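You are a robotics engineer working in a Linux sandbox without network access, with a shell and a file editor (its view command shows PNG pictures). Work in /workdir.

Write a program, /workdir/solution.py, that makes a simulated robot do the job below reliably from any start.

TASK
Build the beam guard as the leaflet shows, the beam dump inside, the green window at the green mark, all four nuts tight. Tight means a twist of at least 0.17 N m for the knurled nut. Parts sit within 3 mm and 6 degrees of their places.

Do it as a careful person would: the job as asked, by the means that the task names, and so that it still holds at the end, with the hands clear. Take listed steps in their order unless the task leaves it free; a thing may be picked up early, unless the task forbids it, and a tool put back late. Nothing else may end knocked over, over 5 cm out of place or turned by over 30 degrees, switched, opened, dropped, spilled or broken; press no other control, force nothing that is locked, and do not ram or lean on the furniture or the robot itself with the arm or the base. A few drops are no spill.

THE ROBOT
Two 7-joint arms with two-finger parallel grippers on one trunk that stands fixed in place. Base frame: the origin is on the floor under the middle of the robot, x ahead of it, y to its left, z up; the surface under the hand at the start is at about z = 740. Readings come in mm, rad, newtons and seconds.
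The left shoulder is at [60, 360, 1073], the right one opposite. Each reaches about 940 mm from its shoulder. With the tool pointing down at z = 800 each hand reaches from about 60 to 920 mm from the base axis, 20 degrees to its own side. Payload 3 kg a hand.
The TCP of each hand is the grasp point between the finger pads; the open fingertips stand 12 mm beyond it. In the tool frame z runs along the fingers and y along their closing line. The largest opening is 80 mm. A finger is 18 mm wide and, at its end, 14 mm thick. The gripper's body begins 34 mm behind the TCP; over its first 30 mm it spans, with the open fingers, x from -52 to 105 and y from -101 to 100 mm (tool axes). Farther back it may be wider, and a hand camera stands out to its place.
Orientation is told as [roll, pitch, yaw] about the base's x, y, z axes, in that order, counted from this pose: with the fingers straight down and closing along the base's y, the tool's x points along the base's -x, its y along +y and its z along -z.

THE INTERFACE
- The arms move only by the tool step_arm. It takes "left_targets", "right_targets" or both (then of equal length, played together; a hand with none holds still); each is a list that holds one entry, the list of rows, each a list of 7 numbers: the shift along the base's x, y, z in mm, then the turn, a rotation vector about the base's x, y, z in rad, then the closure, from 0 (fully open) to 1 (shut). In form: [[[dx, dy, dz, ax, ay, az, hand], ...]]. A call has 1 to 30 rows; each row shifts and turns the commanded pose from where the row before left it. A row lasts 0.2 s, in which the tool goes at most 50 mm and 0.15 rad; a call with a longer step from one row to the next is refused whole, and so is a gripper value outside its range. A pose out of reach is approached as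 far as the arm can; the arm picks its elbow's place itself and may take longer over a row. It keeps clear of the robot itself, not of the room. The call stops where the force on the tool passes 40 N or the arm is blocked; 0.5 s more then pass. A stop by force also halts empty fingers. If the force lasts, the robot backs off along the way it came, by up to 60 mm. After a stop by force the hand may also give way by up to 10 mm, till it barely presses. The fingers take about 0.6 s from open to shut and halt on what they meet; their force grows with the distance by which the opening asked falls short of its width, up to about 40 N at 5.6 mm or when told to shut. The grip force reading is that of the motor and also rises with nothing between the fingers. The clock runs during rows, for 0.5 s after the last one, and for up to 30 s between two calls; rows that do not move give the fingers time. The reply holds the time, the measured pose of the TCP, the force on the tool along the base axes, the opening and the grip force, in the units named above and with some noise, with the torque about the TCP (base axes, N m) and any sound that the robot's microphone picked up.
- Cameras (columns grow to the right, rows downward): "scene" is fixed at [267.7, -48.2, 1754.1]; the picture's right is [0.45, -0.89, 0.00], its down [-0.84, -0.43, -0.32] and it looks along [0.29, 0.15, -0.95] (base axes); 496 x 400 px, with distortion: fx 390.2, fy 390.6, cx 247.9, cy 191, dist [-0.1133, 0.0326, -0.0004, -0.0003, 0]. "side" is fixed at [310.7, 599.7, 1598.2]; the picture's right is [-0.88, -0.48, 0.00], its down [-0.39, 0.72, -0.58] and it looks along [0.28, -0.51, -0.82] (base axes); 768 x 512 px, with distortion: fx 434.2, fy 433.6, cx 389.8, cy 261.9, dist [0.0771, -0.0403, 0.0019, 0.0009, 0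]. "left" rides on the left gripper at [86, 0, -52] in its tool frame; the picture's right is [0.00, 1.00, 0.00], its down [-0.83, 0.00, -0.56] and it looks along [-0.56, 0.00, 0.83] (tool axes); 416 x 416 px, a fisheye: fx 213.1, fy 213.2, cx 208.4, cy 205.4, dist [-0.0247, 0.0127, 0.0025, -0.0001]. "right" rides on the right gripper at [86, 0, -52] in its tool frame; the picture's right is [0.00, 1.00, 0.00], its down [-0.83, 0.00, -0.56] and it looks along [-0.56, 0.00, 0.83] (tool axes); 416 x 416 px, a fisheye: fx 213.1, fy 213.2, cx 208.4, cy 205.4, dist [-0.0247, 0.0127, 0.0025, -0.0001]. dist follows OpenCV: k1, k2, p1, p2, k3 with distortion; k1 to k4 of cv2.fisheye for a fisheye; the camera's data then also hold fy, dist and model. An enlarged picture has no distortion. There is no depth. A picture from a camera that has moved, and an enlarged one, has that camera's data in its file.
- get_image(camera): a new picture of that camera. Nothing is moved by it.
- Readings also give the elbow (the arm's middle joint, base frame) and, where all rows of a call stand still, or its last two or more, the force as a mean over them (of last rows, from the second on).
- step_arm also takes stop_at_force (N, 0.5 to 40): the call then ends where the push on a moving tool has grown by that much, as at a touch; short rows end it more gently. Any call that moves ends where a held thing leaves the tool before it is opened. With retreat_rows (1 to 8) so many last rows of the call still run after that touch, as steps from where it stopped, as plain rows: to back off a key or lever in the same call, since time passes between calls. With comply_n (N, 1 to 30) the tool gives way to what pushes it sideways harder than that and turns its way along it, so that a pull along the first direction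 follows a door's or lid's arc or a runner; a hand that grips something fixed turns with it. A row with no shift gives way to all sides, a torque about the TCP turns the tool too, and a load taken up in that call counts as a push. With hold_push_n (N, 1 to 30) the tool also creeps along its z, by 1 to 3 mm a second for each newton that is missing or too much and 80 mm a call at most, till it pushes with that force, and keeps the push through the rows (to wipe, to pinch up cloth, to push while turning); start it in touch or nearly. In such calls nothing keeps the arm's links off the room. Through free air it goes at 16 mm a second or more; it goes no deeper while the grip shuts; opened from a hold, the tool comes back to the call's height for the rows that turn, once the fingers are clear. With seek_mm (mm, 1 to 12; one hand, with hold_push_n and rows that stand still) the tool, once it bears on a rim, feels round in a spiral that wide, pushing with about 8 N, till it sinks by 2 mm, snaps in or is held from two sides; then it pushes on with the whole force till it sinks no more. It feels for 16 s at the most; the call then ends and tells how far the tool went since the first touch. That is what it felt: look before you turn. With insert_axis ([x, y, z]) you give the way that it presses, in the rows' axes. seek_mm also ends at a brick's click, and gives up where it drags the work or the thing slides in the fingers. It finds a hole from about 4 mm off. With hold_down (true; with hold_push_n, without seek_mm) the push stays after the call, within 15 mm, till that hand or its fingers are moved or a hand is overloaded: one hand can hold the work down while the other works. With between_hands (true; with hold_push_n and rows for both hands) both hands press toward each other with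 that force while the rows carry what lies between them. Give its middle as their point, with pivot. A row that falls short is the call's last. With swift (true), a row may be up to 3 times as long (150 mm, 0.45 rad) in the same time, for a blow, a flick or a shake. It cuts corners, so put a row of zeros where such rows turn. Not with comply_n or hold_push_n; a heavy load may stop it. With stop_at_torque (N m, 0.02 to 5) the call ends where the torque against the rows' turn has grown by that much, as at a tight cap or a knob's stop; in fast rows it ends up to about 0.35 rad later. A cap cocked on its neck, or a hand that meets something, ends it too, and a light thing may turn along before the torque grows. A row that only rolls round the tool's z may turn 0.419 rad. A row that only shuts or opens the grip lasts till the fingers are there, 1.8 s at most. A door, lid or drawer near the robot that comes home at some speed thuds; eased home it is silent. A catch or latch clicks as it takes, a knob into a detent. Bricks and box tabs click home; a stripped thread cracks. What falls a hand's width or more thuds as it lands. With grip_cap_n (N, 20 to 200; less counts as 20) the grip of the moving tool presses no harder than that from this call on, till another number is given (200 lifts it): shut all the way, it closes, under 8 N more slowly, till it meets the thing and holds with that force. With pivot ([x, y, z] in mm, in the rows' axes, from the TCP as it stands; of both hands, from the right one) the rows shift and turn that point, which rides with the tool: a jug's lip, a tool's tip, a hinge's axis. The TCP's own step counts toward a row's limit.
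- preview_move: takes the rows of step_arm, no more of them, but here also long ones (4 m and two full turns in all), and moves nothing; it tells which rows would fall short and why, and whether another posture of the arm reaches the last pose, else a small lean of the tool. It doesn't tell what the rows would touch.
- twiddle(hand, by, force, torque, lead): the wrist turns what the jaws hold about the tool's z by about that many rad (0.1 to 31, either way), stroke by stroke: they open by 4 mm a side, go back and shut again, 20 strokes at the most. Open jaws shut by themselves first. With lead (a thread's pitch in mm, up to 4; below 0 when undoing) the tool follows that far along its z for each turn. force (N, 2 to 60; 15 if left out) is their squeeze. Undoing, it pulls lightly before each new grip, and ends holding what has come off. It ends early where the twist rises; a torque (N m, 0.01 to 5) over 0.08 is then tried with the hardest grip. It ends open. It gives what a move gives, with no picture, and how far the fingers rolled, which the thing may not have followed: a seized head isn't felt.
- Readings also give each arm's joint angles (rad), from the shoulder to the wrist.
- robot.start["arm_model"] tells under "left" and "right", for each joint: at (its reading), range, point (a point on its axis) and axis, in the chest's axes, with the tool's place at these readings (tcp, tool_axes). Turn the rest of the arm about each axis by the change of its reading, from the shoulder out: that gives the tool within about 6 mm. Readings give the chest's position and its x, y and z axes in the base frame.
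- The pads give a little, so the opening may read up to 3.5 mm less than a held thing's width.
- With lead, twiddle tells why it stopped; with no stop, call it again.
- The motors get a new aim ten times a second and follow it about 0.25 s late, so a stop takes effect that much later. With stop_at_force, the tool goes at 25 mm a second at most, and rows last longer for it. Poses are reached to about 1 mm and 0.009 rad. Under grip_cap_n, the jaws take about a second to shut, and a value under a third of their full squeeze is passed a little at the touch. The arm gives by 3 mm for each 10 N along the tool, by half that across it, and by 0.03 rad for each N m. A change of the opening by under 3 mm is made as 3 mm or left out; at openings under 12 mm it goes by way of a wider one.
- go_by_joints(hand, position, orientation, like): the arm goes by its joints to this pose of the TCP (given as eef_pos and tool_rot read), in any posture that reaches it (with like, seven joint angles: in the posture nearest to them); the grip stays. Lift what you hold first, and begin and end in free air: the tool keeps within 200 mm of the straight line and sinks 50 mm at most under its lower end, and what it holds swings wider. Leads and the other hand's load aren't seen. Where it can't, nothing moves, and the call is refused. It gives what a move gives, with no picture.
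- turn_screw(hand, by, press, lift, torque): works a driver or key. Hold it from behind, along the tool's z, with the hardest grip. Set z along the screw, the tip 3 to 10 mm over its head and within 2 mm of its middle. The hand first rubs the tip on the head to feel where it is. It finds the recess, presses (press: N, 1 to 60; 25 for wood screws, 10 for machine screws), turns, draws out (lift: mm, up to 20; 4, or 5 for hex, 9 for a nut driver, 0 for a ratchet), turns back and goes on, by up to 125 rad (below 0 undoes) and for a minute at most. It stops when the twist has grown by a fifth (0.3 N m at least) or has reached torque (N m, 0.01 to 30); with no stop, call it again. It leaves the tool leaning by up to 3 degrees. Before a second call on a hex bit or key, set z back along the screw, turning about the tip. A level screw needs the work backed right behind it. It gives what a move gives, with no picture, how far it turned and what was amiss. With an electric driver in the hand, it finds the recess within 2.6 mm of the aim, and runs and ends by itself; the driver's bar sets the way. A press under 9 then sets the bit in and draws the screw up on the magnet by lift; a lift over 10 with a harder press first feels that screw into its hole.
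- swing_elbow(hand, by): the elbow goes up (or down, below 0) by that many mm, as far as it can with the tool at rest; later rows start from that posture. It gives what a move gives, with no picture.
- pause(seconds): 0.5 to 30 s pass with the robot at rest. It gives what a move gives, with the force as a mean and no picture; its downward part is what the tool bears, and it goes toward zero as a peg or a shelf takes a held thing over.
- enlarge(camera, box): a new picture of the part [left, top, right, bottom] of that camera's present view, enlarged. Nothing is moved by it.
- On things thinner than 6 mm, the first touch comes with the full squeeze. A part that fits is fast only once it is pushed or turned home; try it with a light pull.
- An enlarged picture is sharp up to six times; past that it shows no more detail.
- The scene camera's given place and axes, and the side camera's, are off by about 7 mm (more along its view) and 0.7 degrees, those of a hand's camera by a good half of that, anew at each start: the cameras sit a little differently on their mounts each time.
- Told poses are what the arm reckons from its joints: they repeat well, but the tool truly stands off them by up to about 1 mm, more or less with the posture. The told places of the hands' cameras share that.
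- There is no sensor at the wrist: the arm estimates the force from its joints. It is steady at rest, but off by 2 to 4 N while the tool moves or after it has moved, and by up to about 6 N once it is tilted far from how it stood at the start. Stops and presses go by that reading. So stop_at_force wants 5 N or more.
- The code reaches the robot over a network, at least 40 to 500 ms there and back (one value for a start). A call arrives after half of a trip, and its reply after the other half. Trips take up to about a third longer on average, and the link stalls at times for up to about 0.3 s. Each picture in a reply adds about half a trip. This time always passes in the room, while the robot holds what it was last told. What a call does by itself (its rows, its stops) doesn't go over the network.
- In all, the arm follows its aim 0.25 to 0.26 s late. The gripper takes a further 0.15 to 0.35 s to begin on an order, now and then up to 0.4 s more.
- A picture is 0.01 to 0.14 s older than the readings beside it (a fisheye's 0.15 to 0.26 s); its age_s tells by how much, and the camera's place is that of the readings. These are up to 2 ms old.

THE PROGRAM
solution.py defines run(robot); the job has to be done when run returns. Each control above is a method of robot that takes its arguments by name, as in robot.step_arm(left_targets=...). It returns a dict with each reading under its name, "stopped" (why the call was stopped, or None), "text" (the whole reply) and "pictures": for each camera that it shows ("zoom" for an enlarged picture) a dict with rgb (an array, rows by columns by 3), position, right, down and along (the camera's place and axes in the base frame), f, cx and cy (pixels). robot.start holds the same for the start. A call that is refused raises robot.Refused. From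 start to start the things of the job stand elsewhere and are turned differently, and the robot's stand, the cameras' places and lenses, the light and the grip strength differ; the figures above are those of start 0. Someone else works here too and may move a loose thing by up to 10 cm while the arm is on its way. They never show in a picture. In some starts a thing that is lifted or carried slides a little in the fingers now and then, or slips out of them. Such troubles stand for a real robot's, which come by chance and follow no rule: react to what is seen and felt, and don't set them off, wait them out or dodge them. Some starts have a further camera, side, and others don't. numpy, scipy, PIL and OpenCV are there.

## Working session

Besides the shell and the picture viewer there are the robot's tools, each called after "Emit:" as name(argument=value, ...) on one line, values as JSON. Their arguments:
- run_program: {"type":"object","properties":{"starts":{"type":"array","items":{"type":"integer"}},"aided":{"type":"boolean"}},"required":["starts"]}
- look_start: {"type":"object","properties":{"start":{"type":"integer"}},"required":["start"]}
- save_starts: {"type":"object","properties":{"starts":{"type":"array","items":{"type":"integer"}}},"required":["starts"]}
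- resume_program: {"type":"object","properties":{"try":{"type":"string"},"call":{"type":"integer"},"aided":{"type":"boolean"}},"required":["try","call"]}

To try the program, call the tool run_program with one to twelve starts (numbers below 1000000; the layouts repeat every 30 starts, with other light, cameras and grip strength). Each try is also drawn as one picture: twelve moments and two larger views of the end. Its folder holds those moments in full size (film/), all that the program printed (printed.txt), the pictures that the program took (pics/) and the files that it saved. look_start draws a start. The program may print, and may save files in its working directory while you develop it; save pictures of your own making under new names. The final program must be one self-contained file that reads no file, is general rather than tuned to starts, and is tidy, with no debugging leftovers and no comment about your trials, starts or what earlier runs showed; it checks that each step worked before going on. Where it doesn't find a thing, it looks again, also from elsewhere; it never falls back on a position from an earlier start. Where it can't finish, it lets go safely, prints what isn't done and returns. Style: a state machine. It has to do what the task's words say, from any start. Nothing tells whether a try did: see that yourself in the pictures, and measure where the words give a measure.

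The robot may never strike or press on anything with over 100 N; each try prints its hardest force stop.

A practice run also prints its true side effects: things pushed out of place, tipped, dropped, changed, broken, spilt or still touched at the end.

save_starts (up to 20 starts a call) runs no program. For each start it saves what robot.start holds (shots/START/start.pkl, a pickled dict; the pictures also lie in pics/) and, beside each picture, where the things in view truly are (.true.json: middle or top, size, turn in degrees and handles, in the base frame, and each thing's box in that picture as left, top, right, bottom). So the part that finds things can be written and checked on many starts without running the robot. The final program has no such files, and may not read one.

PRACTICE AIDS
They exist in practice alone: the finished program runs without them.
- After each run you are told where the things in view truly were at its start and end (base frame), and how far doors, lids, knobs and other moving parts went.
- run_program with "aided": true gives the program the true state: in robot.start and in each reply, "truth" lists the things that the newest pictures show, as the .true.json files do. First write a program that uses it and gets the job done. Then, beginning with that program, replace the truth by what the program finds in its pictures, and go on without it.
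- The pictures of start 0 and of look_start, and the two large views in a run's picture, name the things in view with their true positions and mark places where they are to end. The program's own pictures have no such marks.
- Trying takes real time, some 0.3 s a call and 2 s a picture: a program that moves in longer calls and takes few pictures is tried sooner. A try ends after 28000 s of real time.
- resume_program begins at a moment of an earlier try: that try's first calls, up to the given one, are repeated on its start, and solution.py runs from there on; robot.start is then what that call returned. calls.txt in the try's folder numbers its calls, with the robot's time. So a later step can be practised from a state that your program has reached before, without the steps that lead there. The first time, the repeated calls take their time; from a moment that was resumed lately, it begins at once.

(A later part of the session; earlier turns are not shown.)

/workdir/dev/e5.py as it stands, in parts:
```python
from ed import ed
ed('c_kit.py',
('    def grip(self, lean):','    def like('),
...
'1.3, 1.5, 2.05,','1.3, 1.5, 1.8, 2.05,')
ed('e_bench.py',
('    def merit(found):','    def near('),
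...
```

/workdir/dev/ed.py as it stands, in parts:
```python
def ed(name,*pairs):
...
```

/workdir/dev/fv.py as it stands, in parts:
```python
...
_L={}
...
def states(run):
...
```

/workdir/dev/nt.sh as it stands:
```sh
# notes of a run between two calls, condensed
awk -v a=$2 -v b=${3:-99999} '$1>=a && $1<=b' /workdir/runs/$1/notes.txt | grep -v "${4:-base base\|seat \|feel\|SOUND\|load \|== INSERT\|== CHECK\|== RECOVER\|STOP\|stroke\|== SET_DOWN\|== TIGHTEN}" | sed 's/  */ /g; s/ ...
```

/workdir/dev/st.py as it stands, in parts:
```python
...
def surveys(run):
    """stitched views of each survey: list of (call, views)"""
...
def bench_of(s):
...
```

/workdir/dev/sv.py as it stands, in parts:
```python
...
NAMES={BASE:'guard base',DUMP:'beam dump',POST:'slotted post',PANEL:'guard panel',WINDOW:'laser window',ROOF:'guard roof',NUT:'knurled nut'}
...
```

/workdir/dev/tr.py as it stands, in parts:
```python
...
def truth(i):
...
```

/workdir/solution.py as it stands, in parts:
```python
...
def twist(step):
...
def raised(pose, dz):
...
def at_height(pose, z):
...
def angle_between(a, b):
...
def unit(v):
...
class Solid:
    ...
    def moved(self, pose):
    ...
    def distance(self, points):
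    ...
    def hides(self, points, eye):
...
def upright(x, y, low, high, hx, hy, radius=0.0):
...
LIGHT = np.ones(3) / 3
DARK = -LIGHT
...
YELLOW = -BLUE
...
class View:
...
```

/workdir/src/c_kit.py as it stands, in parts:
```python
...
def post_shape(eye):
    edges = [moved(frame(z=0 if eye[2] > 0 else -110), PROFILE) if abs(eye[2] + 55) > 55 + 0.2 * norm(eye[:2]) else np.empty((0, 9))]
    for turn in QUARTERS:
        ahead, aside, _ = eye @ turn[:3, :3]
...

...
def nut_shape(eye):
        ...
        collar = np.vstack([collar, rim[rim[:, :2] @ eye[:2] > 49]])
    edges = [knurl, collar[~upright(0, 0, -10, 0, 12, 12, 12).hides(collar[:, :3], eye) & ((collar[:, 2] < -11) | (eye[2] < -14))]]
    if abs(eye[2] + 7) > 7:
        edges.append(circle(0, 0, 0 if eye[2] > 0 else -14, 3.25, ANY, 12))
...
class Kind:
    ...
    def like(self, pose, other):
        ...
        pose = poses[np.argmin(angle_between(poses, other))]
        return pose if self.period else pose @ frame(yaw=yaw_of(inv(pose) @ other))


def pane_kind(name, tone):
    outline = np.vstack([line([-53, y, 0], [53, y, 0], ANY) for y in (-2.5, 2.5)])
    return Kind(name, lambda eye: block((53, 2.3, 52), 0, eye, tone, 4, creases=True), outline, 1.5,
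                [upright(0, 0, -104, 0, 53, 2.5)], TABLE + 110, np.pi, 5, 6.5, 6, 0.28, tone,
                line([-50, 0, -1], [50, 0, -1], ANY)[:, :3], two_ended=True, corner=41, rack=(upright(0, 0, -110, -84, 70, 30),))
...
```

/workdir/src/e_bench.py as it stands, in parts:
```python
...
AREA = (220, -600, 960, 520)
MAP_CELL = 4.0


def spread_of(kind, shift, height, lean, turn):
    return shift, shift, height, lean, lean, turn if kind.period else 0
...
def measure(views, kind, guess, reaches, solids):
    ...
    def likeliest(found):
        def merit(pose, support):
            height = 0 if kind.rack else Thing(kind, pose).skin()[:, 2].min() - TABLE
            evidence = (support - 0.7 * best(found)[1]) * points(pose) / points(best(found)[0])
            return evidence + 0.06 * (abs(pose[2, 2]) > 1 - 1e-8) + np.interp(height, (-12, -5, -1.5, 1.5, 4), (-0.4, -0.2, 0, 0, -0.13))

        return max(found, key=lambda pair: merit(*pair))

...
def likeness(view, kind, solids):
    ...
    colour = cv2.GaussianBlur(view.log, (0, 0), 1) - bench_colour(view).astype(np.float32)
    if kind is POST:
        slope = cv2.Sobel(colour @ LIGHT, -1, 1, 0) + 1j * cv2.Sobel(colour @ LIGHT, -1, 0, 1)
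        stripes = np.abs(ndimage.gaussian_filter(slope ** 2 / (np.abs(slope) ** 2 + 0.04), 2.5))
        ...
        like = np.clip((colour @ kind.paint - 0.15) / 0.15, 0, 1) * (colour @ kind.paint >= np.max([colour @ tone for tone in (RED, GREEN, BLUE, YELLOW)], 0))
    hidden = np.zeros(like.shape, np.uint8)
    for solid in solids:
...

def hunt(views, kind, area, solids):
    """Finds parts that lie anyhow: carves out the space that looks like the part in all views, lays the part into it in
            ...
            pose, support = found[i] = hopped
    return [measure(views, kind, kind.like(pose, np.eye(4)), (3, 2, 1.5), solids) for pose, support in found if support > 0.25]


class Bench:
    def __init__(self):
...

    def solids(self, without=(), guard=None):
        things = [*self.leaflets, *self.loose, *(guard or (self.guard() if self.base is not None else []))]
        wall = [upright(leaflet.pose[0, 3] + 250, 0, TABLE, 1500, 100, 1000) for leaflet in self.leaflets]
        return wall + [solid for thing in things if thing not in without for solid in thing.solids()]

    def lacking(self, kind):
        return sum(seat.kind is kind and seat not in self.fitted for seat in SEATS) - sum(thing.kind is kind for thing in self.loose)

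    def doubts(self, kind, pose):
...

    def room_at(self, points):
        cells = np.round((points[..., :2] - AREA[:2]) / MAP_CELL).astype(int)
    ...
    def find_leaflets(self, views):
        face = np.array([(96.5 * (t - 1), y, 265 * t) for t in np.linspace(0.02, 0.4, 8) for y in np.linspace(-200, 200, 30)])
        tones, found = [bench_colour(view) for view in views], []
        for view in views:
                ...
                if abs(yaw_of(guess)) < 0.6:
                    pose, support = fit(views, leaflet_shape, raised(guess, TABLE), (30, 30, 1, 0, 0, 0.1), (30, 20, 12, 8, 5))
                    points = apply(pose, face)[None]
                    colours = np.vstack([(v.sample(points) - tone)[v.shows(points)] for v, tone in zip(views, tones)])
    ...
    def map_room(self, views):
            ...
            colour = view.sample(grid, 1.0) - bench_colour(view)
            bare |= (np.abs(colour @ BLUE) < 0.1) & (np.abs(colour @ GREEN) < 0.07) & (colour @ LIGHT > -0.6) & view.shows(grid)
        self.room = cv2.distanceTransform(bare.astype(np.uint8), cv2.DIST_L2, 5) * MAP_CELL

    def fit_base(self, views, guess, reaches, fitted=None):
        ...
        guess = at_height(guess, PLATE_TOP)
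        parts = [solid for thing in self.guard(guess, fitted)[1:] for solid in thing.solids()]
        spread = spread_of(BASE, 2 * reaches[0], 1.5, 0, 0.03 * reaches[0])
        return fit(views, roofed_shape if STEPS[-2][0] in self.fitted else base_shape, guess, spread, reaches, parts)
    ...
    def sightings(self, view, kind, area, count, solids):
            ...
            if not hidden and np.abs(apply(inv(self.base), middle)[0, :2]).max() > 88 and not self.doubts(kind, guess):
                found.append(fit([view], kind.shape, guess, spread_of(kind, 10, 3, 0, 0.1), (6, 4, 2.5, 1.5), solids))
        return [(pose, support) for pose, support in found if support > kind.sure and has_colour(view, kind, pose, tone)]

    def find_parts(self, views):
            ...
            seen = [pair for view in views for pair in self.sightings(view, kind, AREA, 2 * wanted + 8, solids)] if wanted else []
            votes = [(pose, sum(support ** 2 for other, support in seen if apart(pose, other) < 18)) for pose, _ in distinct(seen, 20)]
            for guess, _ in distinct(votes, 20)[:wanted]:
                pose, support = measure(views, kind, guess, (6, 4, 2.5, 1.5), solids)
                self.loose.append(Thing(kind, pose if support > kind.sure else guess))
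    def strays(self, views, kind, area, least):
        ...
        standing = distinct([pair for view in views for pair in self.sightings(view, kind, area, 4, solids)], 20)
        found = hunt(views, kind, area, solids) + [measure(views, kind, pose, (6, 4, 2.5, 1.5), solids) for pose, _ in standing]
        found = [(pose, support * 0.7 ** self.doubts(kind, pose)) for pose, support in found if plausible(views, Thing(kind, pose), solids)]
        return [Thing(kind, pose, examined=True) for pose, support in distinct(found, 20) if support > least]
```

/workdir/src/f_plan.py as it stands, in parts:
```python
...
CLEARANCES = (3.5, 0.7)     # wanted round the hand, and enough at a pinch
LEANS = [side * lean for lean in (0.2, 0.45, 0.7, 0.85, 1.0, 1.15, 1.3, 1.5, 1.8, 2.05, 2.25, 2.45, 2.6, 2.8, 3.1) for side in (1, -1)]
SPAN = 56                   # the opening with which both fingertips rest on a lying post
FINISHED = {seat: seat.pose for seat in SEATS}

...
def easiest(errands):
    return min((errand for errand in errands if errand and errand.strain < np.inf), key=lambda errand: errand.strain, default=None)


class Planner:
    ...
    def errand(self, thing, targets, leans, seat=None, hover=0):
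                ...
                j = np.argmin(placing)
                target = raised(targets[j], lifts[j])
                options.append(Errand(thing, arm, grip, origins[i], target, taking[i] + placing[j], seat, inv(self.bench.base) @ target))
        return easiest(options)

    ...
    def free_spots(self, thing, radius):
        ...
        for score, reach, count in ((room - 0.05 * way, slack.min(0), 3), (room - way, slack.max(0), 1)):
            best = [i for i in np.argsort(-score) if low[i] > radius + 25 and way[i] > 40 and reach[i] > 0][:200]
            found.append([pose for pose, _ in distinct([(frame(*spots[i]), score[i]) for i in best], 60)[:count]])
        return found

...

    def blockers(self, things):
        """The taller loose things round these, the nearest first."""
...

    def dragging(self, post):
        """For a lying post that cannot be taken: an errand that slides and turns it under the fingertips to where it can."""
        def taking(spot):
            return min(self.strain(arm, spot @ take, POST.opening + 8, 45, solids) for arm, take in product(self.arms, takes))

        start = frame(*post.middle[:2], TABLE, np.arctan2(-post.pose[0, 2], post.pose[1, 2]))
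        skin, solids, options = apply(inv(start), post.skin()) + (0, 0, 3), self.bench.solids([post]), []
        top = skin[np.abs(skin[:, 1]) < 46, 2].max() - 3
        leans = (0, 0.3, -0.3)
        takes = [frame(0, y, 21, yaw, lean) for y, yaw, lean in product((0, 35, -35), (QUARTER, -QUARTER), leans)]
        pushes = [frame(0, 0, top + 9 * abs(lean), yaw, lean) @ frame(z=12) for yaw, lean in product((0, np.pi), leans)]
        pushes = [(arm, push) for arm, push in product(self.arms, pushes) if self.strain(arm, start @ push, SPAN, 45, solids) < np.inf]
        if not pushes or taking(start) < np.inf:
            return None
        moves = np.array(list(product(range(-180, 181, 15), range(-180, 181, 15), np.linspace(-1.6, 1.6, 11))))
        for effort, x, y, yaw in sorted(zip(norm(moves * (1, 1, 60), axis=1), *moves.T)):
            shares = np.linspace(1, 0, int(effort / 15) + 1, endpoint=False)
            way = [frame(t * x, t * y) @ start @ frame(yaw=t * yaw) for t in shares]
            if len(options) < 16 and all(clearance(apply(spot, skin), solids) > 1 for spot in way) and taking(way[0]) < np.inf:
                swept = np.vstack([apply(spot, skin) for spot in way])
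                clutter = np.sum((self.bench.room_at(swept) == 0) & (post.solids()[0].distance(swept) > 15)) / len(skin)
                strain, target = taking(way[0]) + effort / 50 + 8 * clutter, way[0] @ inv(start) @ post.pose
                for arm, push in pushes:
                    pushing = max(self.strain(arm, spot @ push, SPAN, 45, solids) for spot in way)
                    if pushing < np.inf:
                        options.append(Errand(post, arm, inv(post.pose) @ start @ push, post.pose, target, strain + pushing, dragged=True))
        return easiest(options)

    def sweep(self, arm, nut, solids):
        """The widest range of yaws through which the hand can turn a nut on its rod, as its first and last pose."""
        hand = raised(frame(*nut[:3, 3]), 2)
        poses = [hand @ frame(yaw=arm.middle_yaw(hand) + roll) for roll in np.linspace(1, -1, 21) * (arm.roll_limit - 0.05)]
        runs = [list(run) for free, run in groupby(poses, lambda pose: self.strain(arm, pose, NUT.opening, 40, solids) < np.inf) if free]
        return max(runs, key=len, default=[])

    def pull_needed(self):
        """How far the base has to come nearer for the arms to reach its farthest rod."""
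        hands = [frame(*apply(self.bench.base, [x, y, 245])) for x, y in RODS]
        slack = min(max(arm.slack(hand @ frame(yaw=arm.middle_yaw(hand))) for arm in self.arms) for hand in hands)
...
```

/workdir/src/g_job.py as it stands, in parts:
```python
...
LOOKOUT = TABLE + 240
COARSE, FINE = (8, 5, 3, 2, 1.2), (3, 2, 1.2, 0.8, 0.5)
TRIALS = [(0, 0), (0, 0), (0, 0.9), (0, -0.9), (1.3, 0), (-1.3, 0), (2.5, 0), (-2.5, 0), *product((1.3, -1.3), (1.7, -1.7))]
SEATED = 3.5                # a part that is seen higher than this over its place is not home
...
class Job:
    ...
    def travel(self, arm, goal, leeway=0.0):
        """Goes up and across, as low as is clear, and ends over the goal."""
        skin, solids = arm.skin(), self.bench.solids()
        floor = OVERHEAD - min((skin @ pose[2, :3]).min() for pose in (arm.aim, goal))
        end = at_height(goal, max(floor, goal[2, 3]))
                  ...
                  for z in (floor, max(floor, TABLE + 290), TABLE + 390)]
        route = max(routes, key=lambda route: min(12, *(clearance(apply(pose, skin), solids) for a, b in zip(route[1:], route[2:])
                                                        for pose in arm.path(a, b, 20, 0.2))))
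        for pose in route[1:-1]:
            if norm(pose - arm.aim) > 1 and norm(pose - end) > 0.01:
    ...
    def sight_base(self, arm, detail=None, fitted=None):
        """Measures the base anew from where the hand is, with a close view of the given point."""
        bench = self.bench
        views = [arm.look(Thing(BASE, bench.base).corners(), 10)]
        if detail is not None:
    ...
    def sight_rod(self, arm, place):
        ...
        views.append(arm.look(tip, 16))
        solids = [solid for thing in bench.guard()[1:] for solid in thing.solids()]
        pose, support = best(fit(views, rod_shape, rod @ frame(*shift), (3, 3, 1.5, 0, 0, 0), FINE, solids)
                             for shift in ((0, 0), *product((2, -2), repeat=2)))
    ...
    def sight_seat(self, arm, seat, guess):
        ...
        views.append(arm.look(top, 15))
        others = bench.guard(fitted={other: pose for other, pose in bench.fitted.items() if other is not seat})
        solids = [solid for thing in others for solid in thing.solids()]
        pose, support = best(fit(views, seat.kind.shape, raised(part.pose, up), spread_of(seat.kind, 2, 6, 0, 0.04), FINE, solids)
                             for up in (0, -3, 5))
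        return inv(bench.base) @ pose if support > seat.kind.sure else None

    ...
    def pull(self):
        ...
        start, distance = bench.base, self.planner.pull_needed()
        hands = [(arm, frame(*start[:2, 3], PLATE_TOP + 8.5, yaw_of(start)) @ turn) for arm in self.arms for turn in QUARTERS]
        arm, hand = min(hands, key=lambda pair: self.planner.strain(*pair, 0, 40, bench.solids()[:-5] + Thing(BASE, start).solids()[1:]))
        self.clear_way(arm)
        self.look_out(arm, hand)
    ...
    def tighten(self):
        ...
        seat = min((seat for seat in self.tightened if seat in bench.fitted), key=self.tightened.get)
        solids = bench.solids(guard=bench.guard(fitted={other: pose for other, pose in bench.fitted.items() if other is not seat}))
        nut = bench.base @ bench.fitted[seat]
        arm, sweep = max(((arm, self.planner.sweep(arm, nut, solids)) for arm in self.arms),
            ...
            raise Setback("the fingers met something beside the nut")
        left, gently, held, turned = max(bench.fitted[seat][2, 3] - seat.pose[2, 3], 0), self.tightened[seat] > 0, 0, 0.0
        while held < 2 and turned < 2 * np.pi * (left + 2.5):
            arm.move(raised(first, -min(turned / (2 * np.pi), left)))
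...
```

View /workdir/tmp/a.png

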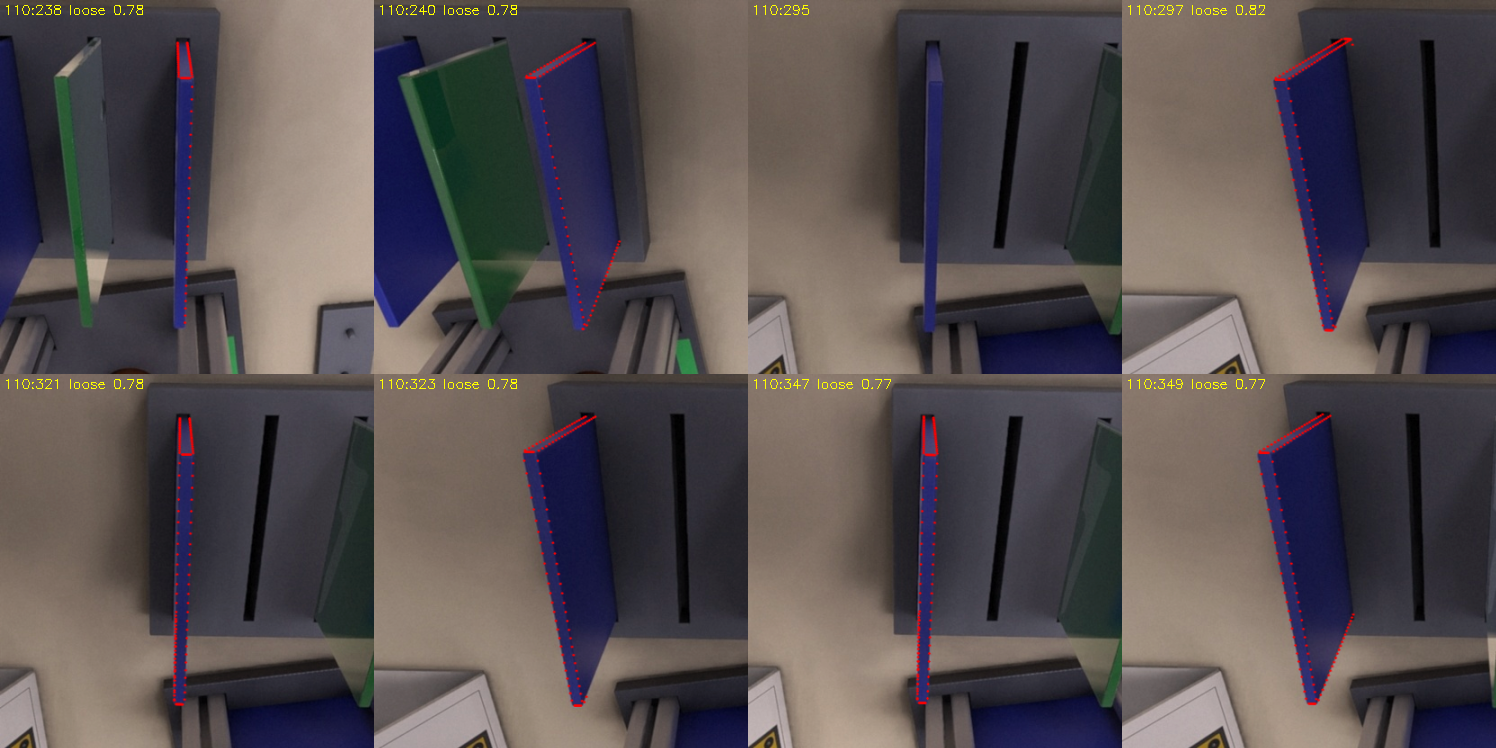

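```bash
cd /workdir/dev; python3 - <<'E'
from ed import ed
ed('e_bench.py','''    def room_at(self, points):''','''    def taken(self, pose):
        return any(norm((thing.pose - pose)[:3, 3]) < 11 for thing in [*self.loose, *self.guard()])

    def room_at(self, points):''',
'''        return [(pose, support) for pose, support in found if support > kind.sure and has_colour(view, kind, pose, tone)]''',
'''        return [(pose, support) for pose, support in found
                if support > kind.sure and has_colour(view, kind, pose, tone) and not self.taken(pose)]''',
'''        found = [(pose, support * 0.7 ** self.doubts(kind, pose)) for pose, support in found if plausible(views, Thing(kind, pose), solids)]''',
'''        found = [(pose, support * 0.7 ** self.doubts(kind, pose)) for pose, support in found
                 if plausible(views, Thing(kind, pose), solids) and not self.taken(pose)]''',
'measure(views, kind, kind.like(pose, np.eye(4)), (3, 2, 1.5), solids)','measure(views, kind, kind.uprightest(pose), (3, 2, 1.5), solids)')
ed('c_kit.py','''        return pose if self.period else pose @ frame(yaw=yaw_of(inv(pose) @ other))
''','''        return pose if self.period else pose @ frame(yaw=yaw_of(inv(pose) @ other))

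    def uprightest(self, pose):
        """The part told as upright as its looks allow. A pane is too nearly square to tell its sides apart."""
        turns = [frame(*self.middle, pitch=pitch) @ frame(*-self.middle) for pitch in ((0, QUARTER) if self.rack else (0,))]
        return min((self.like(pose @ turn, np.eye(4)) for turn in turns), key=tilt_of)
''')
E
cat t30.py; echo ------; cat t38.py; cat rp.py; cat tr.py
```

```text
from st import *
for run in sys.argv[1:]:
    n,V=surveys(run)[0]; j=job_at(run,44); b=j.bench; T=truth(int(run.split('start')[1])%30); t=time.time(); b.find_parts(V); out=[]
    for th in b.loose:
        c=apply(th.pose,[0,0,-(th.kind.top-TABLE)/2 if th.kind not in(PANEL,WINDOW) else -52])
        d=min(np.abs(np.array(x.get('centre',x.get('top')))-c).max() for x in T if x['name']==NAMES[th.kind])
        if d>2 or tilt_of(th.pose)>.1: out.append(f'{th.kind.name}{S(th.pose)[[0,1,2,4]].round()} {d:.1f}')
    print(run,len(b.loose),out,f'{time.time()-t:.0f}s')
------
from st import *
for run in sys.argv[1:]:
    L=LOG(run)
    for n,(tag,name,k,e) in enumerate(L,1):
        if name=='step_arm' and (any('out of reach' in x for x in e) or 'blocked' in (e['stopped'] or '')):
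            side='left' if 'left_targets' in k else 'right'; rows=np.array(k[side+'_targets'][0]); p=[x[3] for x in L[:n-1] if side+'_eef_pos' in x[3]][-1]
            print(run,n,tag,side,'from',p[side+'_eef_pos'],np.degrees(p[side+'_tool_rot']).round(),'by',rows.sum(0)[:6],'\n   at',e[side+'_eef_pos'],np.degrees(e[side+'_tool_rot']).round(),e[side+'_joint angles'],'elbow',e[side+'_elbow'],e[side+'_ft_force'],[(x,str(e[x])[:200]) for x in e if 'reach' in x])
m=pickle.load(open('/workdir/shots/0/start.pkl','rb'))['arm_model']['right']; print(m['range'])
# replays a run's replies through the present sources
from fv import *
exec(open('/workdir/src/g_job.py').read())
class End(BaseException): pass
class Replay:
    class Refused(Exception): pass
    def __init__(s,run,first=0):
        n=int(run.split('start')[1]); s.start=pickle.load(open(f'/workdir/shots/{n%30}/start.pkl','rb')); s.log=LOG(run); s.n=first
    def __getattr__(s,name):
        def call(**k):
            if s.n>=len(s.log) or s.log[s.n][1]!=name: raise End()
            e=s.log[s.n][3]; s.n+=1
            return {**e,'pictures':{c:{**p,'rgb':cv2.imdecode(p['rgb'],1)} for c,p in e['pictures'].items()}}
        return call
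if __name__=='__main__':
  for run in sys.argv[1:]:
    j=Job(Replay(run)); t=time.time()
    try:
        j.survey(); T=truth(int(run.split('start')[1])%30); t1=time.time()
        out=[]
        for th in j.bench.loose:
            c=apply(th.pose,[0,0,-(th.kind.top-TABLE)/2 if th.kind not in(PANEL,WINDOW) else -52])
            d=min(np.abs(np.array(x.get('centre',x.get('top')))-c).max() for x in T if x['name']==NAMES[th.kind])
            if d>2.5 or tilt_of(th.pose)>.1: out.append(f'{th.kind.name}{S(th.pose)[[0,1,2,4]].round()} {d:.1f}')
        s=j.plan(); print(run,len(j.bench.loose),out,s.name,j.errand and j.errand.thing.kind.name,f'{t1-t:.0f}s {time.time()-t1:.0f}s',flush=True)
    except End: print(run,'end',j.robot.n)
import json,glob,numpy as np
def truth(i):
    out={}
    for f in sorted(glob.glob(f'/workdir/shots/{i}/pics/*.true.json')):
        d=json.load(open(f)); d=d if isinstance(d,list) else next(v for v in d.values() if isinstance(v,list))
        for t in d: out[(t['name'],tuple(t.get('centre',t.get('top'))))]=t
    return list(out.values())
```

```bash
cd /workdir/dev; cat > t49.py <<'E'
from st import *
import fv
for run in sys.argv[1:]:
    n,V=surveys(run)[0]; s=[s for s in states(run) if s['state']=='plan'][0]; b=bench_of(s); old=list(b.loose); T=truth(int(run.split('start')[1])%30); t=time.time(); b.find_parts(V)
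    def errs(L):
        out=[]
        for th in L:
            c=apply(th.pose,[0,0,-(th.kind.top-TABLE)/2 if th.kind not in(PANEL,WINDOW) else -52])
            d=min([np.abs(np.array(x.get('centre',x.get('top')))-c).max() for x in T if x['name']==NAMES[th.kind]],default=99)
            if d>4 or tilt_of(th.pose)>.25: out.append(f'{th.kind.name[-4:]}{S(th.pose)[[0,1,2,4]].round()} {d:.0f}'.replace('.','').replace('  ',' '))
        return out
    a,c=errs(old),errs(b.loose)
    if a or c or len(old)<14 or len(b.loose)<14: print(run,'old',len(old),*a,'| new',len(b.loose),*c,f'{time.time()-t:.0f}s',flush=True)
    fv._L.clear()
E
(python3 t49.py $(ls ../runs | grep "^02[01]_") > ../tmp/o1.txt 2>&1 & python3 t49.py $(ls ../runs | grep "^02[25]_") > ../tmp/o2.txt 2>&1; wait); cat ../tmp/o1.txt ../tmp/o2.txt | cut -c1-250
```

```text
020_start33 old 14 | new 14 nut[495  3 757 42] 3 18s
020_start37 old 14 post[431 -5 854  0] 4 | new 14 post[431 -5 854  0] 4 anel[ 569 -286 856  0] 6 16s
020_start41 old 14 anel[ 586 -147 850  0] 89 nut[950 272 752 42] 544 | new 14 anel[ 565 -448 851  4] 209 nut[952 267 753  1] 550 15s
020_start45 old 14 | new 14 anel[ 666 -244 854  0] 4 ndow[ 624 -242 848  -1] 5 nut[435 40 754 41] 7 15s
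020_start47 old 14 ndow[ 453 -317 845  0] 5 nut[ 348 -282 760  -0] 6 nut[ 416 -155 752  50] 3 | new 14 anel[ 412 -324 846  -0] 4 nut[ 416 -155 753  50] 2 14s
020_start51 old 14 | new 14 nut[372 -58 758 42] 3 16s
020_start54 old 14 | new 14 anel[ 558 -457 850  0] 158 13s
021_start61 old 14 nut[ 361 -313 756  0] 6 | new 14 nut[ 361 -313 756  0] 6 13s
021_start62 old 14 nut[425 158 750 55] 4 | new 14 nut[426 166 756 45] 1 14s
021_start65 old 14 | new 14 ndow[ 620 -263 848  0] 6 14s
021_start69 old 14 nut[358 133 753 49] 1 | new 13 14s
022_start67 old 14 nut[563 23 753  0] 128 | new 14 13s
022_start71 old 14 nut[411 -57 752 86] 2 | new 14 dump[533 265 739  0] 1 nut[392 16 752 -0] 10 nut[411 -57 752 86] 2 15s
022_start75 old 14 ndow[ 624 -242 850  -0] 6 nut[435 42 756 -0] 6 | new 14 ndow[ 625 -242 848  -0] 6 nut[435 42 756 -0] 6 14s
022_start77 old 14 ndow[ 453 -318 845  0] 5 nut[ 347 -283 760  -0] 6 nut[ 416 -157 751  50] 3 | new 14 14s
022_start92 old 14 nut[426 166 752 64] 2 | new 14 nut[426 165 756 46] 0 15s
025_start101 old 14 anel[ 584 -147 850  -0] 89 nut[398 -57 752 84] 3 | new 14 anel[ 584 -147 850  -0] 89 nut[398 -57 752 84] 3 15s
025_start105 old 14 ndow[ 624 -241 849  -0] 5 nut[435 43 756  0] 6 | new 14 ndow[ 624 -242 848  -0] 6 nut[435 43 756  0] 6 15s
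025_start110 old 14 ndow[ 552 -157 857  0] 41 | new 14 14s
025_start114 old 14 | new 14 anel[ 541 -244 847  0] 52 20s
025_start116 old 14 anel[ 596 -273 856  -0] 6 | new 14 20s
025_start119 old 14 nut[458 -83 756 46] 4 | new 14 anel[ 661 -311 855  0] 5 nut[458 -83 756 46] 4 16s
025_start75 old 14 ndow[ 624 -242 850  -0] 6 nut[435 42 755  0] 7 | new 14 ndow[ 625 -243 849  -2] 6 nut[435 42 755 -0] 7 17s
025_start94 old 14 | new 14 anel[ 704 -240 846  0] 4 19s
```

```bash
cd /workdir/dev; python3 - <<'E'
from ed import ed
ed('e_bench.py','''            evidence = (support - 0.7 * best(found)[1]) * points(pose) / points(best(found)[0])
            return evidence + 0.06 * (abs(pose[2, 2]) > 1 - 1e-8) + np.interp(height, (-12, -5, -1.5, 1.5, 4), (-0.4, -0.2, 0, 0, -0.13))
''','''            evidence = (support - 0.7 * best(found)[1]) * points(pose) / points(best(found)[0])
            level = (abs(pose[2, 2]) > 1 - 1e-8) * (0.12 if pose[2, 2] > 0 else 0.06)
            return evidence + level + np.interp(height, (-12, -5, -1.5, 1.5, 4), (-0.4, -0.2, 0, 0, -0.13))
''')
E
cd /workdir; sed -i 's/TRIALS/NUDGES/g; s/trials/nudges/g' src/g_job.py; sh mk.sh; python3 -m pyflakes solution.py 2>&1 | head; awk 'length>130{print FILENAME":"FNR": "length}' src/[a-g]_*.py | tr '\n' ' '; echo; awk 'length>120' src/[a-g]_*.py | wc -l; cat runs/01[57]_*/notes.txt runs/02[0125]_*/notes.txt | grep -o "[A-Z_]*: the .* has slipped out" | sort | uniq -c; grep -l "has slipped out" runs/01[57]_*/notes.txt runs/02[0125]_*/notes.txt | wc -l; ls -d runs/01[57]_* runs/02[0125]_* | wc -l
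```

```text
python3.13: No module named pyflakes
src/c_kit.py:33: 133 src/c_kit.py:61: 131 src/e_bench.py:79: 139 src/e_bench.py:83: 158 src/e_bench.py:118: 133 src/e_bench.py:128: 133 src/e_bench.py:130: 134 src/e_bench.py:132: 149 src/e_bench.py:145: 134 src/e_bench.py:148: 143 src/e_bench.py:175: 133 src/e_bench.py:243: 135 src/f_plan.py:4: 135 src/f_plan.py:40: 131 src/f_plan.py:85: 137 src/f_plan.py:177: 135 src/f_plan.py:191: 139 src/f_plan.py:198: 137 src/g_job.py:268: 137 src/g_job.py:409: 131 
69
      1 INSERT: the beam dump has slipped out
      1 INSERT: the green window has slipped out
      2 INSERT: the nut has slipped out
      3 INSERT: the post has slipped out
      3 INSERT: the roof has slipped out
      1 PICK: the green window has slipped out
      1 PICK: the nut has slipped out
      1 PICK: the roof has slipped out
      3 SET_DOWN: the nut has slipped out
      1 SET_DOWN: the post has slipped out
11
72
```

```bash
cd /workdir; f=$(grep -l "INSERT: the green window has slipped" runs/0*/notes.txt); echo $f; for g in $f; do n=$(grep "INSERT: the green window has slipped" $g | head -1 | cut -d' ' -f1); W=170 sh dev/nt.sh $(basename $(dirname $g)) $((n-25)) $((n+70)) "base base\|feel\|== RECOVER\|STOP\|stroke" | head -24; tail -1 $g; done
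```

```text
runs/020_start48/notes.txt
377 658 == CHECK
383 662 seat anel 0.76 [62.13 0.24 103 -0 0 89]
383 662 == PICK green window right [561.64 -287.52 848.42 -0 0 89] -> [449 -85 858 0 -0 87] strain 3.9
388 670 loose ndow 0.59 [561.94 -286.46 848 -0 89]
392 676 loose ndow 0.59 [561.67 -286.67 849 -0 89]
397 685 == INSERT
398 686 PRINT INSERT: the green window has slipped out
404 696 == SEARCH
425 716 hunt 0.69 0.37 16s
425 716 strays green window [565. -288. 797.][4 -0 89] [510 -108 825][90 37 87]
425 716 == PICK green window right [568.51 -288.62 849.29 3 -0 89] -> [449 -85 858 0 -0 87] strain 4.7
430 743 loose ndow 0.54 [568.78 -288.43 849 -0 89]
436 752 loose ndow 0.54 [568.33 -288.35 849 0 89]
440 760 == INSERT
444 764 load ndow 0.57 [0.12 0.07 5 0 -0 0]
452 783 == CHECK
458 788 seat ndow 0.83 [-0.88 -62.25 102 0 0 179]
458 788 == PICK roof right [404.09 172.26 772.03 0 -0 157] -> [511 -89 890 0 0 -2] strain 8.1
465 801 loose roof 0.74 [404.6 171.97 770 0 67]
1096 1843 PRINT The beam guard is built and its nuts are tight.
```

```bash
cd /workdir/dev; python3 - <<'E'
from ed import ed
ed('c_kit.py','''    edges = [moved(frame(z=0 if eye[2] > 0 else -110), PROFILE) if abs(eye[2] + 55) > 55 + 0.2 * norm(eye[:2]) else np.empty((0, 9))]
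''','''    end_shows = abs(eye[2] + 55) > 55 + 0.2 * norm(eye[:2])
    edges = [moved(frame(z=0 if eye[2] > 0 else -110), PROFILE) if end_shows else np.empty((0, 9))]
''','''    edges = [knurl, collar[~upright(0, 0, -10, 0, 12, 12, 12).hides(collar[:, :3], eye) & ((collar[:, 2] < -11) | (eye[2] < -14))]]
''','''    hidden = upright(0, 0, -10, 0, 12, 12, 12).hides(collar[:, :3], eye)
    edges = [knurl, collar[~hidden & ((collar[:, 2] < -11) | (eye[2] < -14))]]
''')
ed('e_bench.py',('    if kind is POST:\n        slope','    hidden = np.zeros(like.shape'),'''    vivid = np.max([colour @ tone for tone in (RED, GREEN, BLUE, YELLOW)], 0)
    if kind is POST:
        slope = cv2.Sobel(colour @ LIGHT, -1, 1, 0) + 1j * cv2.Sobel(colour @ LIGHT, -1, 0, 1)
        stripes = np.abs(ndimage.gaussian_filter(slope ** 2 / (np.abs(slope) ** 2 + 0.04), 2.5))
        like = np.clip(3 * stripes, 0, 1) * np.clip((0.45 - vivid) / 0.1, 0, 1)
    elif kind is NUT:
        like = np.clip((colour @ DARK - 0.5) / 0.4, 0, 1) * (colour @ BLUE < 0.4)
    else:
        like = np.clip((colour @ kind.paint - 0.15) / 0.15, 0, 1) * (colour @ kind.paint >= vivid)
''',('def hunt(','class Bench:'),'''def carve(views, kind, grid, solids):
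    """For each point of a grid in space, from 0 to 1, how well the views agree that it belongs to this kind of part."""
    seen = []
    for view in views:
        at = view.project(grid.reshape(len(grid), -1, 3)).astype(np.float32) - 0.5
        like = cv2.remap(likeness(view, kind, solids), at, None, cv2.INTER_NEAREST, borderValue=np.nan)
        seen.append(like.reshape(grid.shape[:3]))
    count = np.sum(~np.isnan(seen), 0)
    return np.nan_to_num(np.fmin.reduce(seen) + np.nansum(seen, 0) / np.maximum(count, 1)) / 2 * count / (count + 0.3)


def layings(hull, grid, kind, solids):
    """For each of the likeliest lumps in a carved space, the poses in which the part fills it best."""
    skin = kind.solids[0].skin(max(kind.solids[0].half) / 2.1) - kind.middle
    body, radius = skin - 2 * np.sign(skin) * (np.abs(skin) > 2), norm(skin, axis=1).max()
    size = np.clip(np.median(kind.solids[0].half), 8, 25) / MAP_CELL
    inside, around = (ndimage.gaussian_filter(hull, k * size, mode=("nearest", "nearest", "constant")) for k in (0.6, 1.5))
    lumps = inside - around
    sites = np.argwhere((lumps == ndimage.maximum_filter(lumps, 15)) & (lumps > 0.05))
    sites = sorted(sites, key=lambda site: -lumps[tuple(site)])
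    sites = [site for site in sites if aloft(grid[tuple(site)][None], solids) < radius]

    rim, reach = 50, int(radius / MAP_CELL / 2) + 3
    hull = np.pad(hull, rim)
    turns = Rotation.random(2000 if kind.period else 300, random_state=0).as_rotvec()
    turned, strides = np.array([twist([0, 0, 0, *turn]) for turn in turns]), np.array(hull.strides) // hull.itemsize
    inner, outer = (np.round(points @ turned[:, :3, :3].swapaxes(1, 2) / MAP_CELL).astype(int) @ strides
                    for points in (body, skin + 7 * unit(skin)))
    for site in sites[:6]:
        cells = site + rim + np.argwhere(np.ones((2 * reach + 1,) * 3)) - reach
        cells = cells[hull[tuple(cells.T)] > 0.4]
        if len(cells) == 0:
            continue
        cells = cells[np.random.default_rng(0).permutation(len(cells))[:600]]
        scores = np.array([hull.take(at + inner).mean(1) - 0.3 * hull.take(at + outer).mean(1) for at in cells @ strides])
        peaks, poses = scores.max(0), []
        for _ in range(16):
            i = np.argmax(peaks)
            middle = grid[0, 0, 0] + (cells[np.argmax(scores[:, i])] - rim) * MAP_CELL
            poses.append(frame(*middle) @ turned[i] @ frame(*-kind.middle))
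            peaks[angle_between(turned[:, None], turned[i] @ kind.turns()).min(1) < (0.25 if kind.period else 0.6)] = -1
        yield poses


def hunt(views, kind, area, solids):
    """Finds parts that lie anyhow: carves out the space that looks like the part, lays the part into it in many ways, and
    fits those to the edges. Gives poses with their supports, the best first."""
    def settle(start):
        pose, support = fit(views, kind.shape, start, spread_of(kind, 15, 15, 0.3, 0.3), (8, 6, 4, 3, 2, 1.5), solids)
        return pose, support * plausible(views, Thing(kind, pose), solids)

    grid = np.stack([level_grid(area, z, MAP_CELL) for z in np.arange(TABLE + 2, TABLE + 160, MAP_CELL)], 2)
    found = [best(map(settle, poses)) for poses in layings(carve(views, kind, grid, solids), grid, kind, solids)]
    found = distinct(found, 20)[:3]
    hops = [frame(*kind.middle) @ twist(sign * hop) @ frame(*-kind.middle)
            for hop in np.diag((7, 7, 12, 0.15, 0.15, 0.6)) for sign in (1, -1)]
    for i, (pose, support) in enumerate(found):
        while 0.2 < support < 0.7 and (hopped := best(settle(pose @ hop) for hop in hops))[1] > support + 0.03:
            pose, support = found[i] = hopped
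    return [measure(views, kind, kind.uprightest(pose), (3, 2, 1.5), solids) for pose, support in found if support > 0.25]


''','''        face = np.array([(96.5 * (t - 1), y, 265 * t) for t in np.linspace(0.02, 0.4, 8) for y in np.linspace(-200, 200, 30)])
''','''        face = np.array([(96.5 * (t - 1), y, 265 * t) for t, y in product(np.linspace(0.02, 0.4, 8), np.linspace(-200, 200, 30))])
''','''                    pose, support = fit(views, leaflet_shape, raised(guess, TABLE), (30, 30, 1, 0, 0, 0.1), (30, 20, 12, 8, 5))
''','''                    spread = spread_of(LEAFLET, 30, 1, 0, 0.1)
                    pose, support = fit(views, leaflet_shape, raised(guess, TABLE), spread, (30, 20, 12, 8, 5))
''','''            bare |= (np.abs(colour @ BLUE) < 0.1) & (np.abs(colour @ GREEN) < 0.07) & (colour @ LIGHT > -0.6) & view.shows(grid)
''','''            plain = (np.abs(colour @ BLUE) < 0.1) & (np.abs(colour @ GREEN) < 0.07) & (colour @ LIGHT > -0.6)
            bare |= plain & view.shows(grid)
''','''            votes = [(pose, sum(support ** 2 for other, support in seen if apart(pose, other) < 18)) for pose, _ in distinct(seen, 20)]
''','''            votes = [(pose, sum(support ** 2 for other, support in seen if apart(pose, other) < 18))
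                     for pose, _ in distinct(seen, 20)]
''','''        found = hunt(views, kind, area, solids) + [measure(views, kind, pose, (6, 4, 2.5, 1.5), solids) for pose, _ in standing]
''','''        found = hunt(views, kind, area, solids) + [measure(views, kind, pose, ROUGH, solids) for pose, _ in standing]
''','''guess, spread_of(kind, 10, 3, 0, 0.1), (6, 4, 2.5, 1.5), solids))''','''guess, spread_of(kind, 10, 3, 0, 0.1), ROUGH, solids))''',
'''measure(views, kind, guess, (6, 4, 2.5, 1.5), solids)''','''measure(views, kind, guess, ROUGH, solids)''',
'''MAP_CELL = 4.0
''','''MAP_CELL = 4.0
ROUGH, COARSE, FINE = (6, 4, 2.5, 1.5), (8, 5, 3, 2, 1.2), (3, 2, 1.2, 0.8, 0.5)    # how far the rounds of a fit look for edges
''','''        return sum(seat.kind is kind and seat not in self.fitted for seat in SEATS) - sum(thing.kind is kind for thing in self.loose)
''','''        empty = sum(seat.kind is kind and seat not in self.fitted for seat in SEATS)
        return empty - sum(thing.kind is kind for thing in self.loose)
''')
ed('f_plan.py','''LEANS = [side * lean for lean in (0.2, 0.45, 0.7, 0.85, 1.0, 1.15, 1.3, 1.5, 1.8, 2.05, 2.25, 2.45, 2.6, 2.8, 3.1) for side in (1, -1)]
''','''LEANS = [side * lean for lean in (0.2, 0.45, 0.7, 0.85, 1.0, 1.15, 1.3, 1.5, 1.8, 2.05, 2.25, 2.45, 2.6, 2.8, 3.1)
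         for side in (1, -1)]
''','''    return min((errand for errand in errands if errand and errand.strain < np.inf), key=lambda errand: errand.strain, default=None)
''','''    possible = [errand for errand in errands if errand and errand.strain < np.inf]
    return min(possible, key=lambda errand: errand.strain, default=None)
''','''                target = raised(targets[j], lifts[j])
                options.append(Errand(thing, arm, grip, origins[i], target, taking[i] + placing[j], seat, inv(self.bench.base) @ target))
''','''                target, strain = raised(targets[j], lifts[j]), taking[i] + placing[j]
                options.append(Errand(thing, arm, grip, origins[i], target, strain, seat, inv(self.bench.base) @ target))
''','''            best = [i for i in np.argsort(-score) if low[i] > radius + 25 and way[i] > 40 and reach[i] > 0][:200]
            found.append([pose for pose, _ in distinct([(frame(*spots[i]), score[i]) for i in best], 60)[:count]])
''','''            good = [i for i in np.argsort(-score) if low[i] > radius + 25 and way[i] > 40 and reach[i] > 0][:200]
            found.append([pose for pose, _ in distinct([(frame(*spots[i]), score[i]) for i in good], 60)[:count]])
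''',('        bench = self.bench\n        solids = bench.solids(bench.loose','    def blockers'),'''        def strain(nut):
            return min(self.strain(arm, raised(nut.pose @ turn, 2.5), NUT.opening + 6, 40, solids)
                       for arm, turn in product(self.arms, NUT.turns()))

        bench = self.bench
        solids = bench.solids(bench.loose, bench.guard(fitted=FINISHED))
        return [thing for thing in bench.loose if thing.kind is NUT and (thing.tipped or strain(thing) == np.inf)]

''',('    def dragging','    def pull_needed'),'''    def dragging(self, post):
        """For a lying post that cannot be taken: an errand that slides and turns it under the fingertips to where it can."""
        def taking(spot):
            return min(self.strain(arm, spot @ take, POST.opening + 8, 45, solids) for arm, take in product(self.arms, takes))

        def pushing(arm, push, way):
            return max(self.strain(arm, spot @ push, SPAN, 45, solids) for spot in way)

        start = frame(*post.middle[:2], TABLE, np.arctan2(-post.pose[0, 2], post.pose[1, 2]))
        skin, solids, options = apply(inv(start), post.skin()) + (0, 0, 3), self.bench.solids([post]), []
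        top, leans = skin[np.abs(skin[:, 1]) < 46, 2].max() - 3, (0, 0.3, -0.3)
        takes = [frame(0, y, 21, yaw, lean) for y, yaw, lean in product((0, 35, -35), (QUARTER, -QUARTER), leans)]
        pushes = [frame(0, 0, top + 9 * abs(lean), yaw, lean) @ frame(z=12) for yaw, lean in product((0, np.pi), leans)]
        pushes = [(arm, push) for arm, push in product(self.arms, pushes) if pushing(arm, push, [start]) < np.inf]
        if not pushes or taking(start) < np.inf:
            return None
        moves = np.array(list(product(range(-180, 181, 15), range(-180, 181, 15), np.linspace(-1.6, 1.6, 11))))
        for effort, x, y, yaw in sorted(zip(norm(moves * (1, 1, 60), axis=1), *moves.T)):
            if len(options) >= 16:
                break
            shares = np.linspace(1, 0, int(effort / 15) + 1, endpoint=False)
            way = [frame(t * x, t * y) @ start @ frame(yaw=t * yaw) for t in shares]
            if all(clearance(apply(spot, skin), solids) > 1 for spot in way) and taking(way[0]) < np.inf:
                swept = np.vstack([apply(spot, skin) for spot in way])
                clutter = np.sum((self.bench.room_at(swept) == 0) & (post.solids()[0].distance(swept) > 15)) / len(skin)
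                strain, target = taking(way[0]) + effort / 50 + 8 * clutter, way[0] @ inv(start) @ post.pose
                options += [Errand(post, arm, inv(post.pose) @ start @ push, post.pose, target, strain + more, dragged=True)
                            for arm, push in pushes if (more := pushing(arm, push, way)) < np.inf]
        return easiest(options)

    def sweep(self, arm, nut, solids):
        """The poses of the hand along the widest arc through which it can turn a nut on its rod."""
        hand = raised(frame(*nut[:3, 3]), 2)
        poses = [hand @ frame(yaw=arm.middle_yaw(hand) + roll) for roll in np.linspace(1, -1, 21) * (arm.roll_limit - 0.05)]
        arcs = groupby(poses, lambda pose: self.strain(arm, pose, NUT.opening, 40, solids) < np.inf)
        return max([list(arc) for free, arc in arcs if free], key=len, default=[])

''')
ed('g_job.py','COARSE, FINE = (8, 5, 3, 2, 1.2), (3, 2, 1.2, 0.8, 0.5)\n','',
'''        hands = [(arm, frame(*start[:2, 3], PLATE_TOP + 8.5, yaw_of(start)) @ turn) for arm in self.arms for turn in QUARTERS]
        arm, hand = min(hands, key=lambda pair: self.planner.strain(*pair, 0, 40, bench.solids()[:-5] + Thing(BASE, start).solids()[1:]))
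''','''        hands = [at_height(start, PLATE_TOP + 8.5) @ turn for turn in QUARTERS]
        rods = Thing(BASE, start).solids()[1:]
        solids = bench.solids()[:-len(BASE.solids)] + rods
        arm, hand = min(product(self.arms, hands), key=lambda pair: self.planner.strain(*pair, 0, 40, solids))
''','''        solids = bench.solids(guard=bench.guard(fitted={other: pose for other, pose in bench.fitted.items() if other is not seat}))
''','''        solids = bench.solids(guard=bench.guard_without(seat))
''','''        others = bench.guard(fitted={other: pose for other, pose in bench.fitted.items() if other is not seat})
        solids = [solid for thing in others for solid in thing.solids()]
        pose, support = best(fit(views, seat.kind.shape, raised(part.pose, up), spread_of(seat.kind, 2, 6, 0, 0.04), FINE, solids)
                             for up in (0, -3, 5))
''','''        solids, spread = solids_of(bench.guard_without(seat)), spread_of(seat.kind, 2, 6, 0, 0.04)
        pose, support = best(fit(views, seat.kind.shape, raised(part.pose, up), spread, FINE, solids) for up in (0, -3, 5))
''','''        solids = [solid for thing in bench.guard()[1:] for solid in thing.solids()]
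''','''        solids = solids_of(bench.guard()[1:])
''',('        route = max(routes','        for pose in route[1:-1]'),'''        route = max(routes, key=room_along)
''','''        skin, solids = arm.skin(), self.bench.solids()
        floor''','''        def room_along(route):
            poses = [pose for a, b in zip(route[1:], route[2:]) for pose in arm.path(a, b, 20, 0.2)]
            return min(12, *(clearance(apply(pose, skin), solids) for pose in poses))

        skin, solids = arm.skin(), self.bench.solids()
        floor''','''        left, gently, held, turned = max(bench.fitted[seat][2, 3] - seat.pose[2, 3], 0), self.tightened[seat] > 0, 0, 0.0
''','''        left, gently = max(nut[2, 3] - (bench.base @ seat.pose)[2, 3], 0), self.tightened[seat] > 0
        held, turned = 0, 0.0
''')
ed('e_bench.py','''    def solids(self, without=(), guard=None):''','''    def guard_without(self, seat):
        return self.guard(fitted={other: pose for other, pose in self.fitted.items() if other is not seat})

    def solids(self, without=(), guard=None):''','''        return wall + [solid for thing in things if thing not in without for solid in thing.solids()]
''','''        return wall + solids_of(thing for thing in things if thing not in without)
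''','''        parts = [solid for thing in self.guard(guess, fitted)[1:] for solid in thing.solids()]
''','''        parts = solids_of(self.guard(guess, fitted)[1:])
''','''def spread_of(kind,''','''def solids_of(things):
    return [solid for thing in things for solid in thing.solids()]


def spread_of(kind,''')
E
cd /workdir; sh mk.sh;  awk 'length>128{print FILENAME":"FNR": "$0}' src/[a-g]_*.py
cat > dev/unused.py <<'E'
import ast,re,collections
s=open('/workdir/solution.py').read(); t=ast.parse(s); C=collections.Counter(re.findall(r'[A-Za-z_]\w*',s))
names=set()
for n in ast.walk(t):
    if isinstance(n,(ast.FunctionDef,ast.ClassDef)): names.add(n.name)
    if isinstance(n,ast.Name) and isinstance(n.ctx,ast.Store): names.add(n.id)
    if isinstance(n,ast.Attribute) and isinstance(n.ctx,ast.Store): names.add(n.attr)
    if isinstance(n,ast.alias): names.add((n.asname or n.name))
print('once:',[n for n in names if C[n]<2])
for f in ast.walk(t):
    if isinstance(f,ast.FunctionDef):
        st={n.id for n in ast.walk(f) if isinstance(n,ast.Name) and isinstance(n.ctx,ast.Store)}|{a.arg for a in f.args.args}
        ld={n.id for n in ast.walk(f) if isinstance(n,ast.Name) and isinstance(n.ctx,ast.Load)}
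        u=st-ld-{'_','self'}
        if u: print(f.name,u)
import builtins,solution
G=set(vars(solution))|set(vars(builtins))
for f in t.body:
    st={n.id for n in ast.walk(f) if isinstance(n,ast.Name) and isinstance(n.ctx,ast.Store)}|{a.arg for a in ast.walk(f) if isinstance(a,ast.arg)}|{n.name for n in ast.walk(f) if isinstance(n,(ast.FunctionDef,ast.ExceptHandler))}
    u={n.id for n in ast.walk(f) if isinstance(n,ast.Name) and isinstance(n.ctx,ast.Load)}-st-G
    if u: print('undefined',getattr(f,'name',''),u)
E
PYTHONPATH=/workdir python3 dev/unused.py
```

```text
src/b_vision.py:50:             edges.append(line(at - along, at + along, ANY if shown[j] else tone, min(pitch, norm(along) / (5 if creases else 2))))
src/c_kit.py:16:     return np.vstack([flanks(0, 0, 30, ROD_TOP - 18, 3, eye, ANY, 8), flanks(0, 0, ROD_TOP - 14, ROD_TOP - 1.5, 3, eye, ANY, 1.5),
src/c_kit.py:132:                 line([-50, 0, -1], [50, 0, -1], ANY)[:, :3], two_ended=True, corner=41, rack=(upright(0, 0, -110, -84, 70, 30),))
src/e_bench.py:211:         face = np.array([(96.5 * (t - 1), y, 265 * t) for t, y in product(np.linspace(0.02, 0.4, 8), np.linspace(-200, 200, 30))])
src/e_bench.py:244:             guesses = [guess for view in views for guess, _ in scan(view, moved(frame(z=PLATE_TOP), BASE.outline), BASE, AREA, 2)]
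src/e_bench.py:267:             seen = [pair for view in views for pair in self.sightings(view, kind, AREA, 2 * wanted + 8, solids)] if wanted else []
once: ['set_down', 'pick', 'check', 'search', 'drag', 'pull', 'tighten']
leaflet_shape {'eye'}Traceback (most recent call last):
  File "/workdir/dev/unused.py", line 16, in <module>
    import builtins,solution
  File "/workdir/solution.py", line 12, in <module>
    import cv2
ModuleNotFoundError: No module named 'cv2'
```

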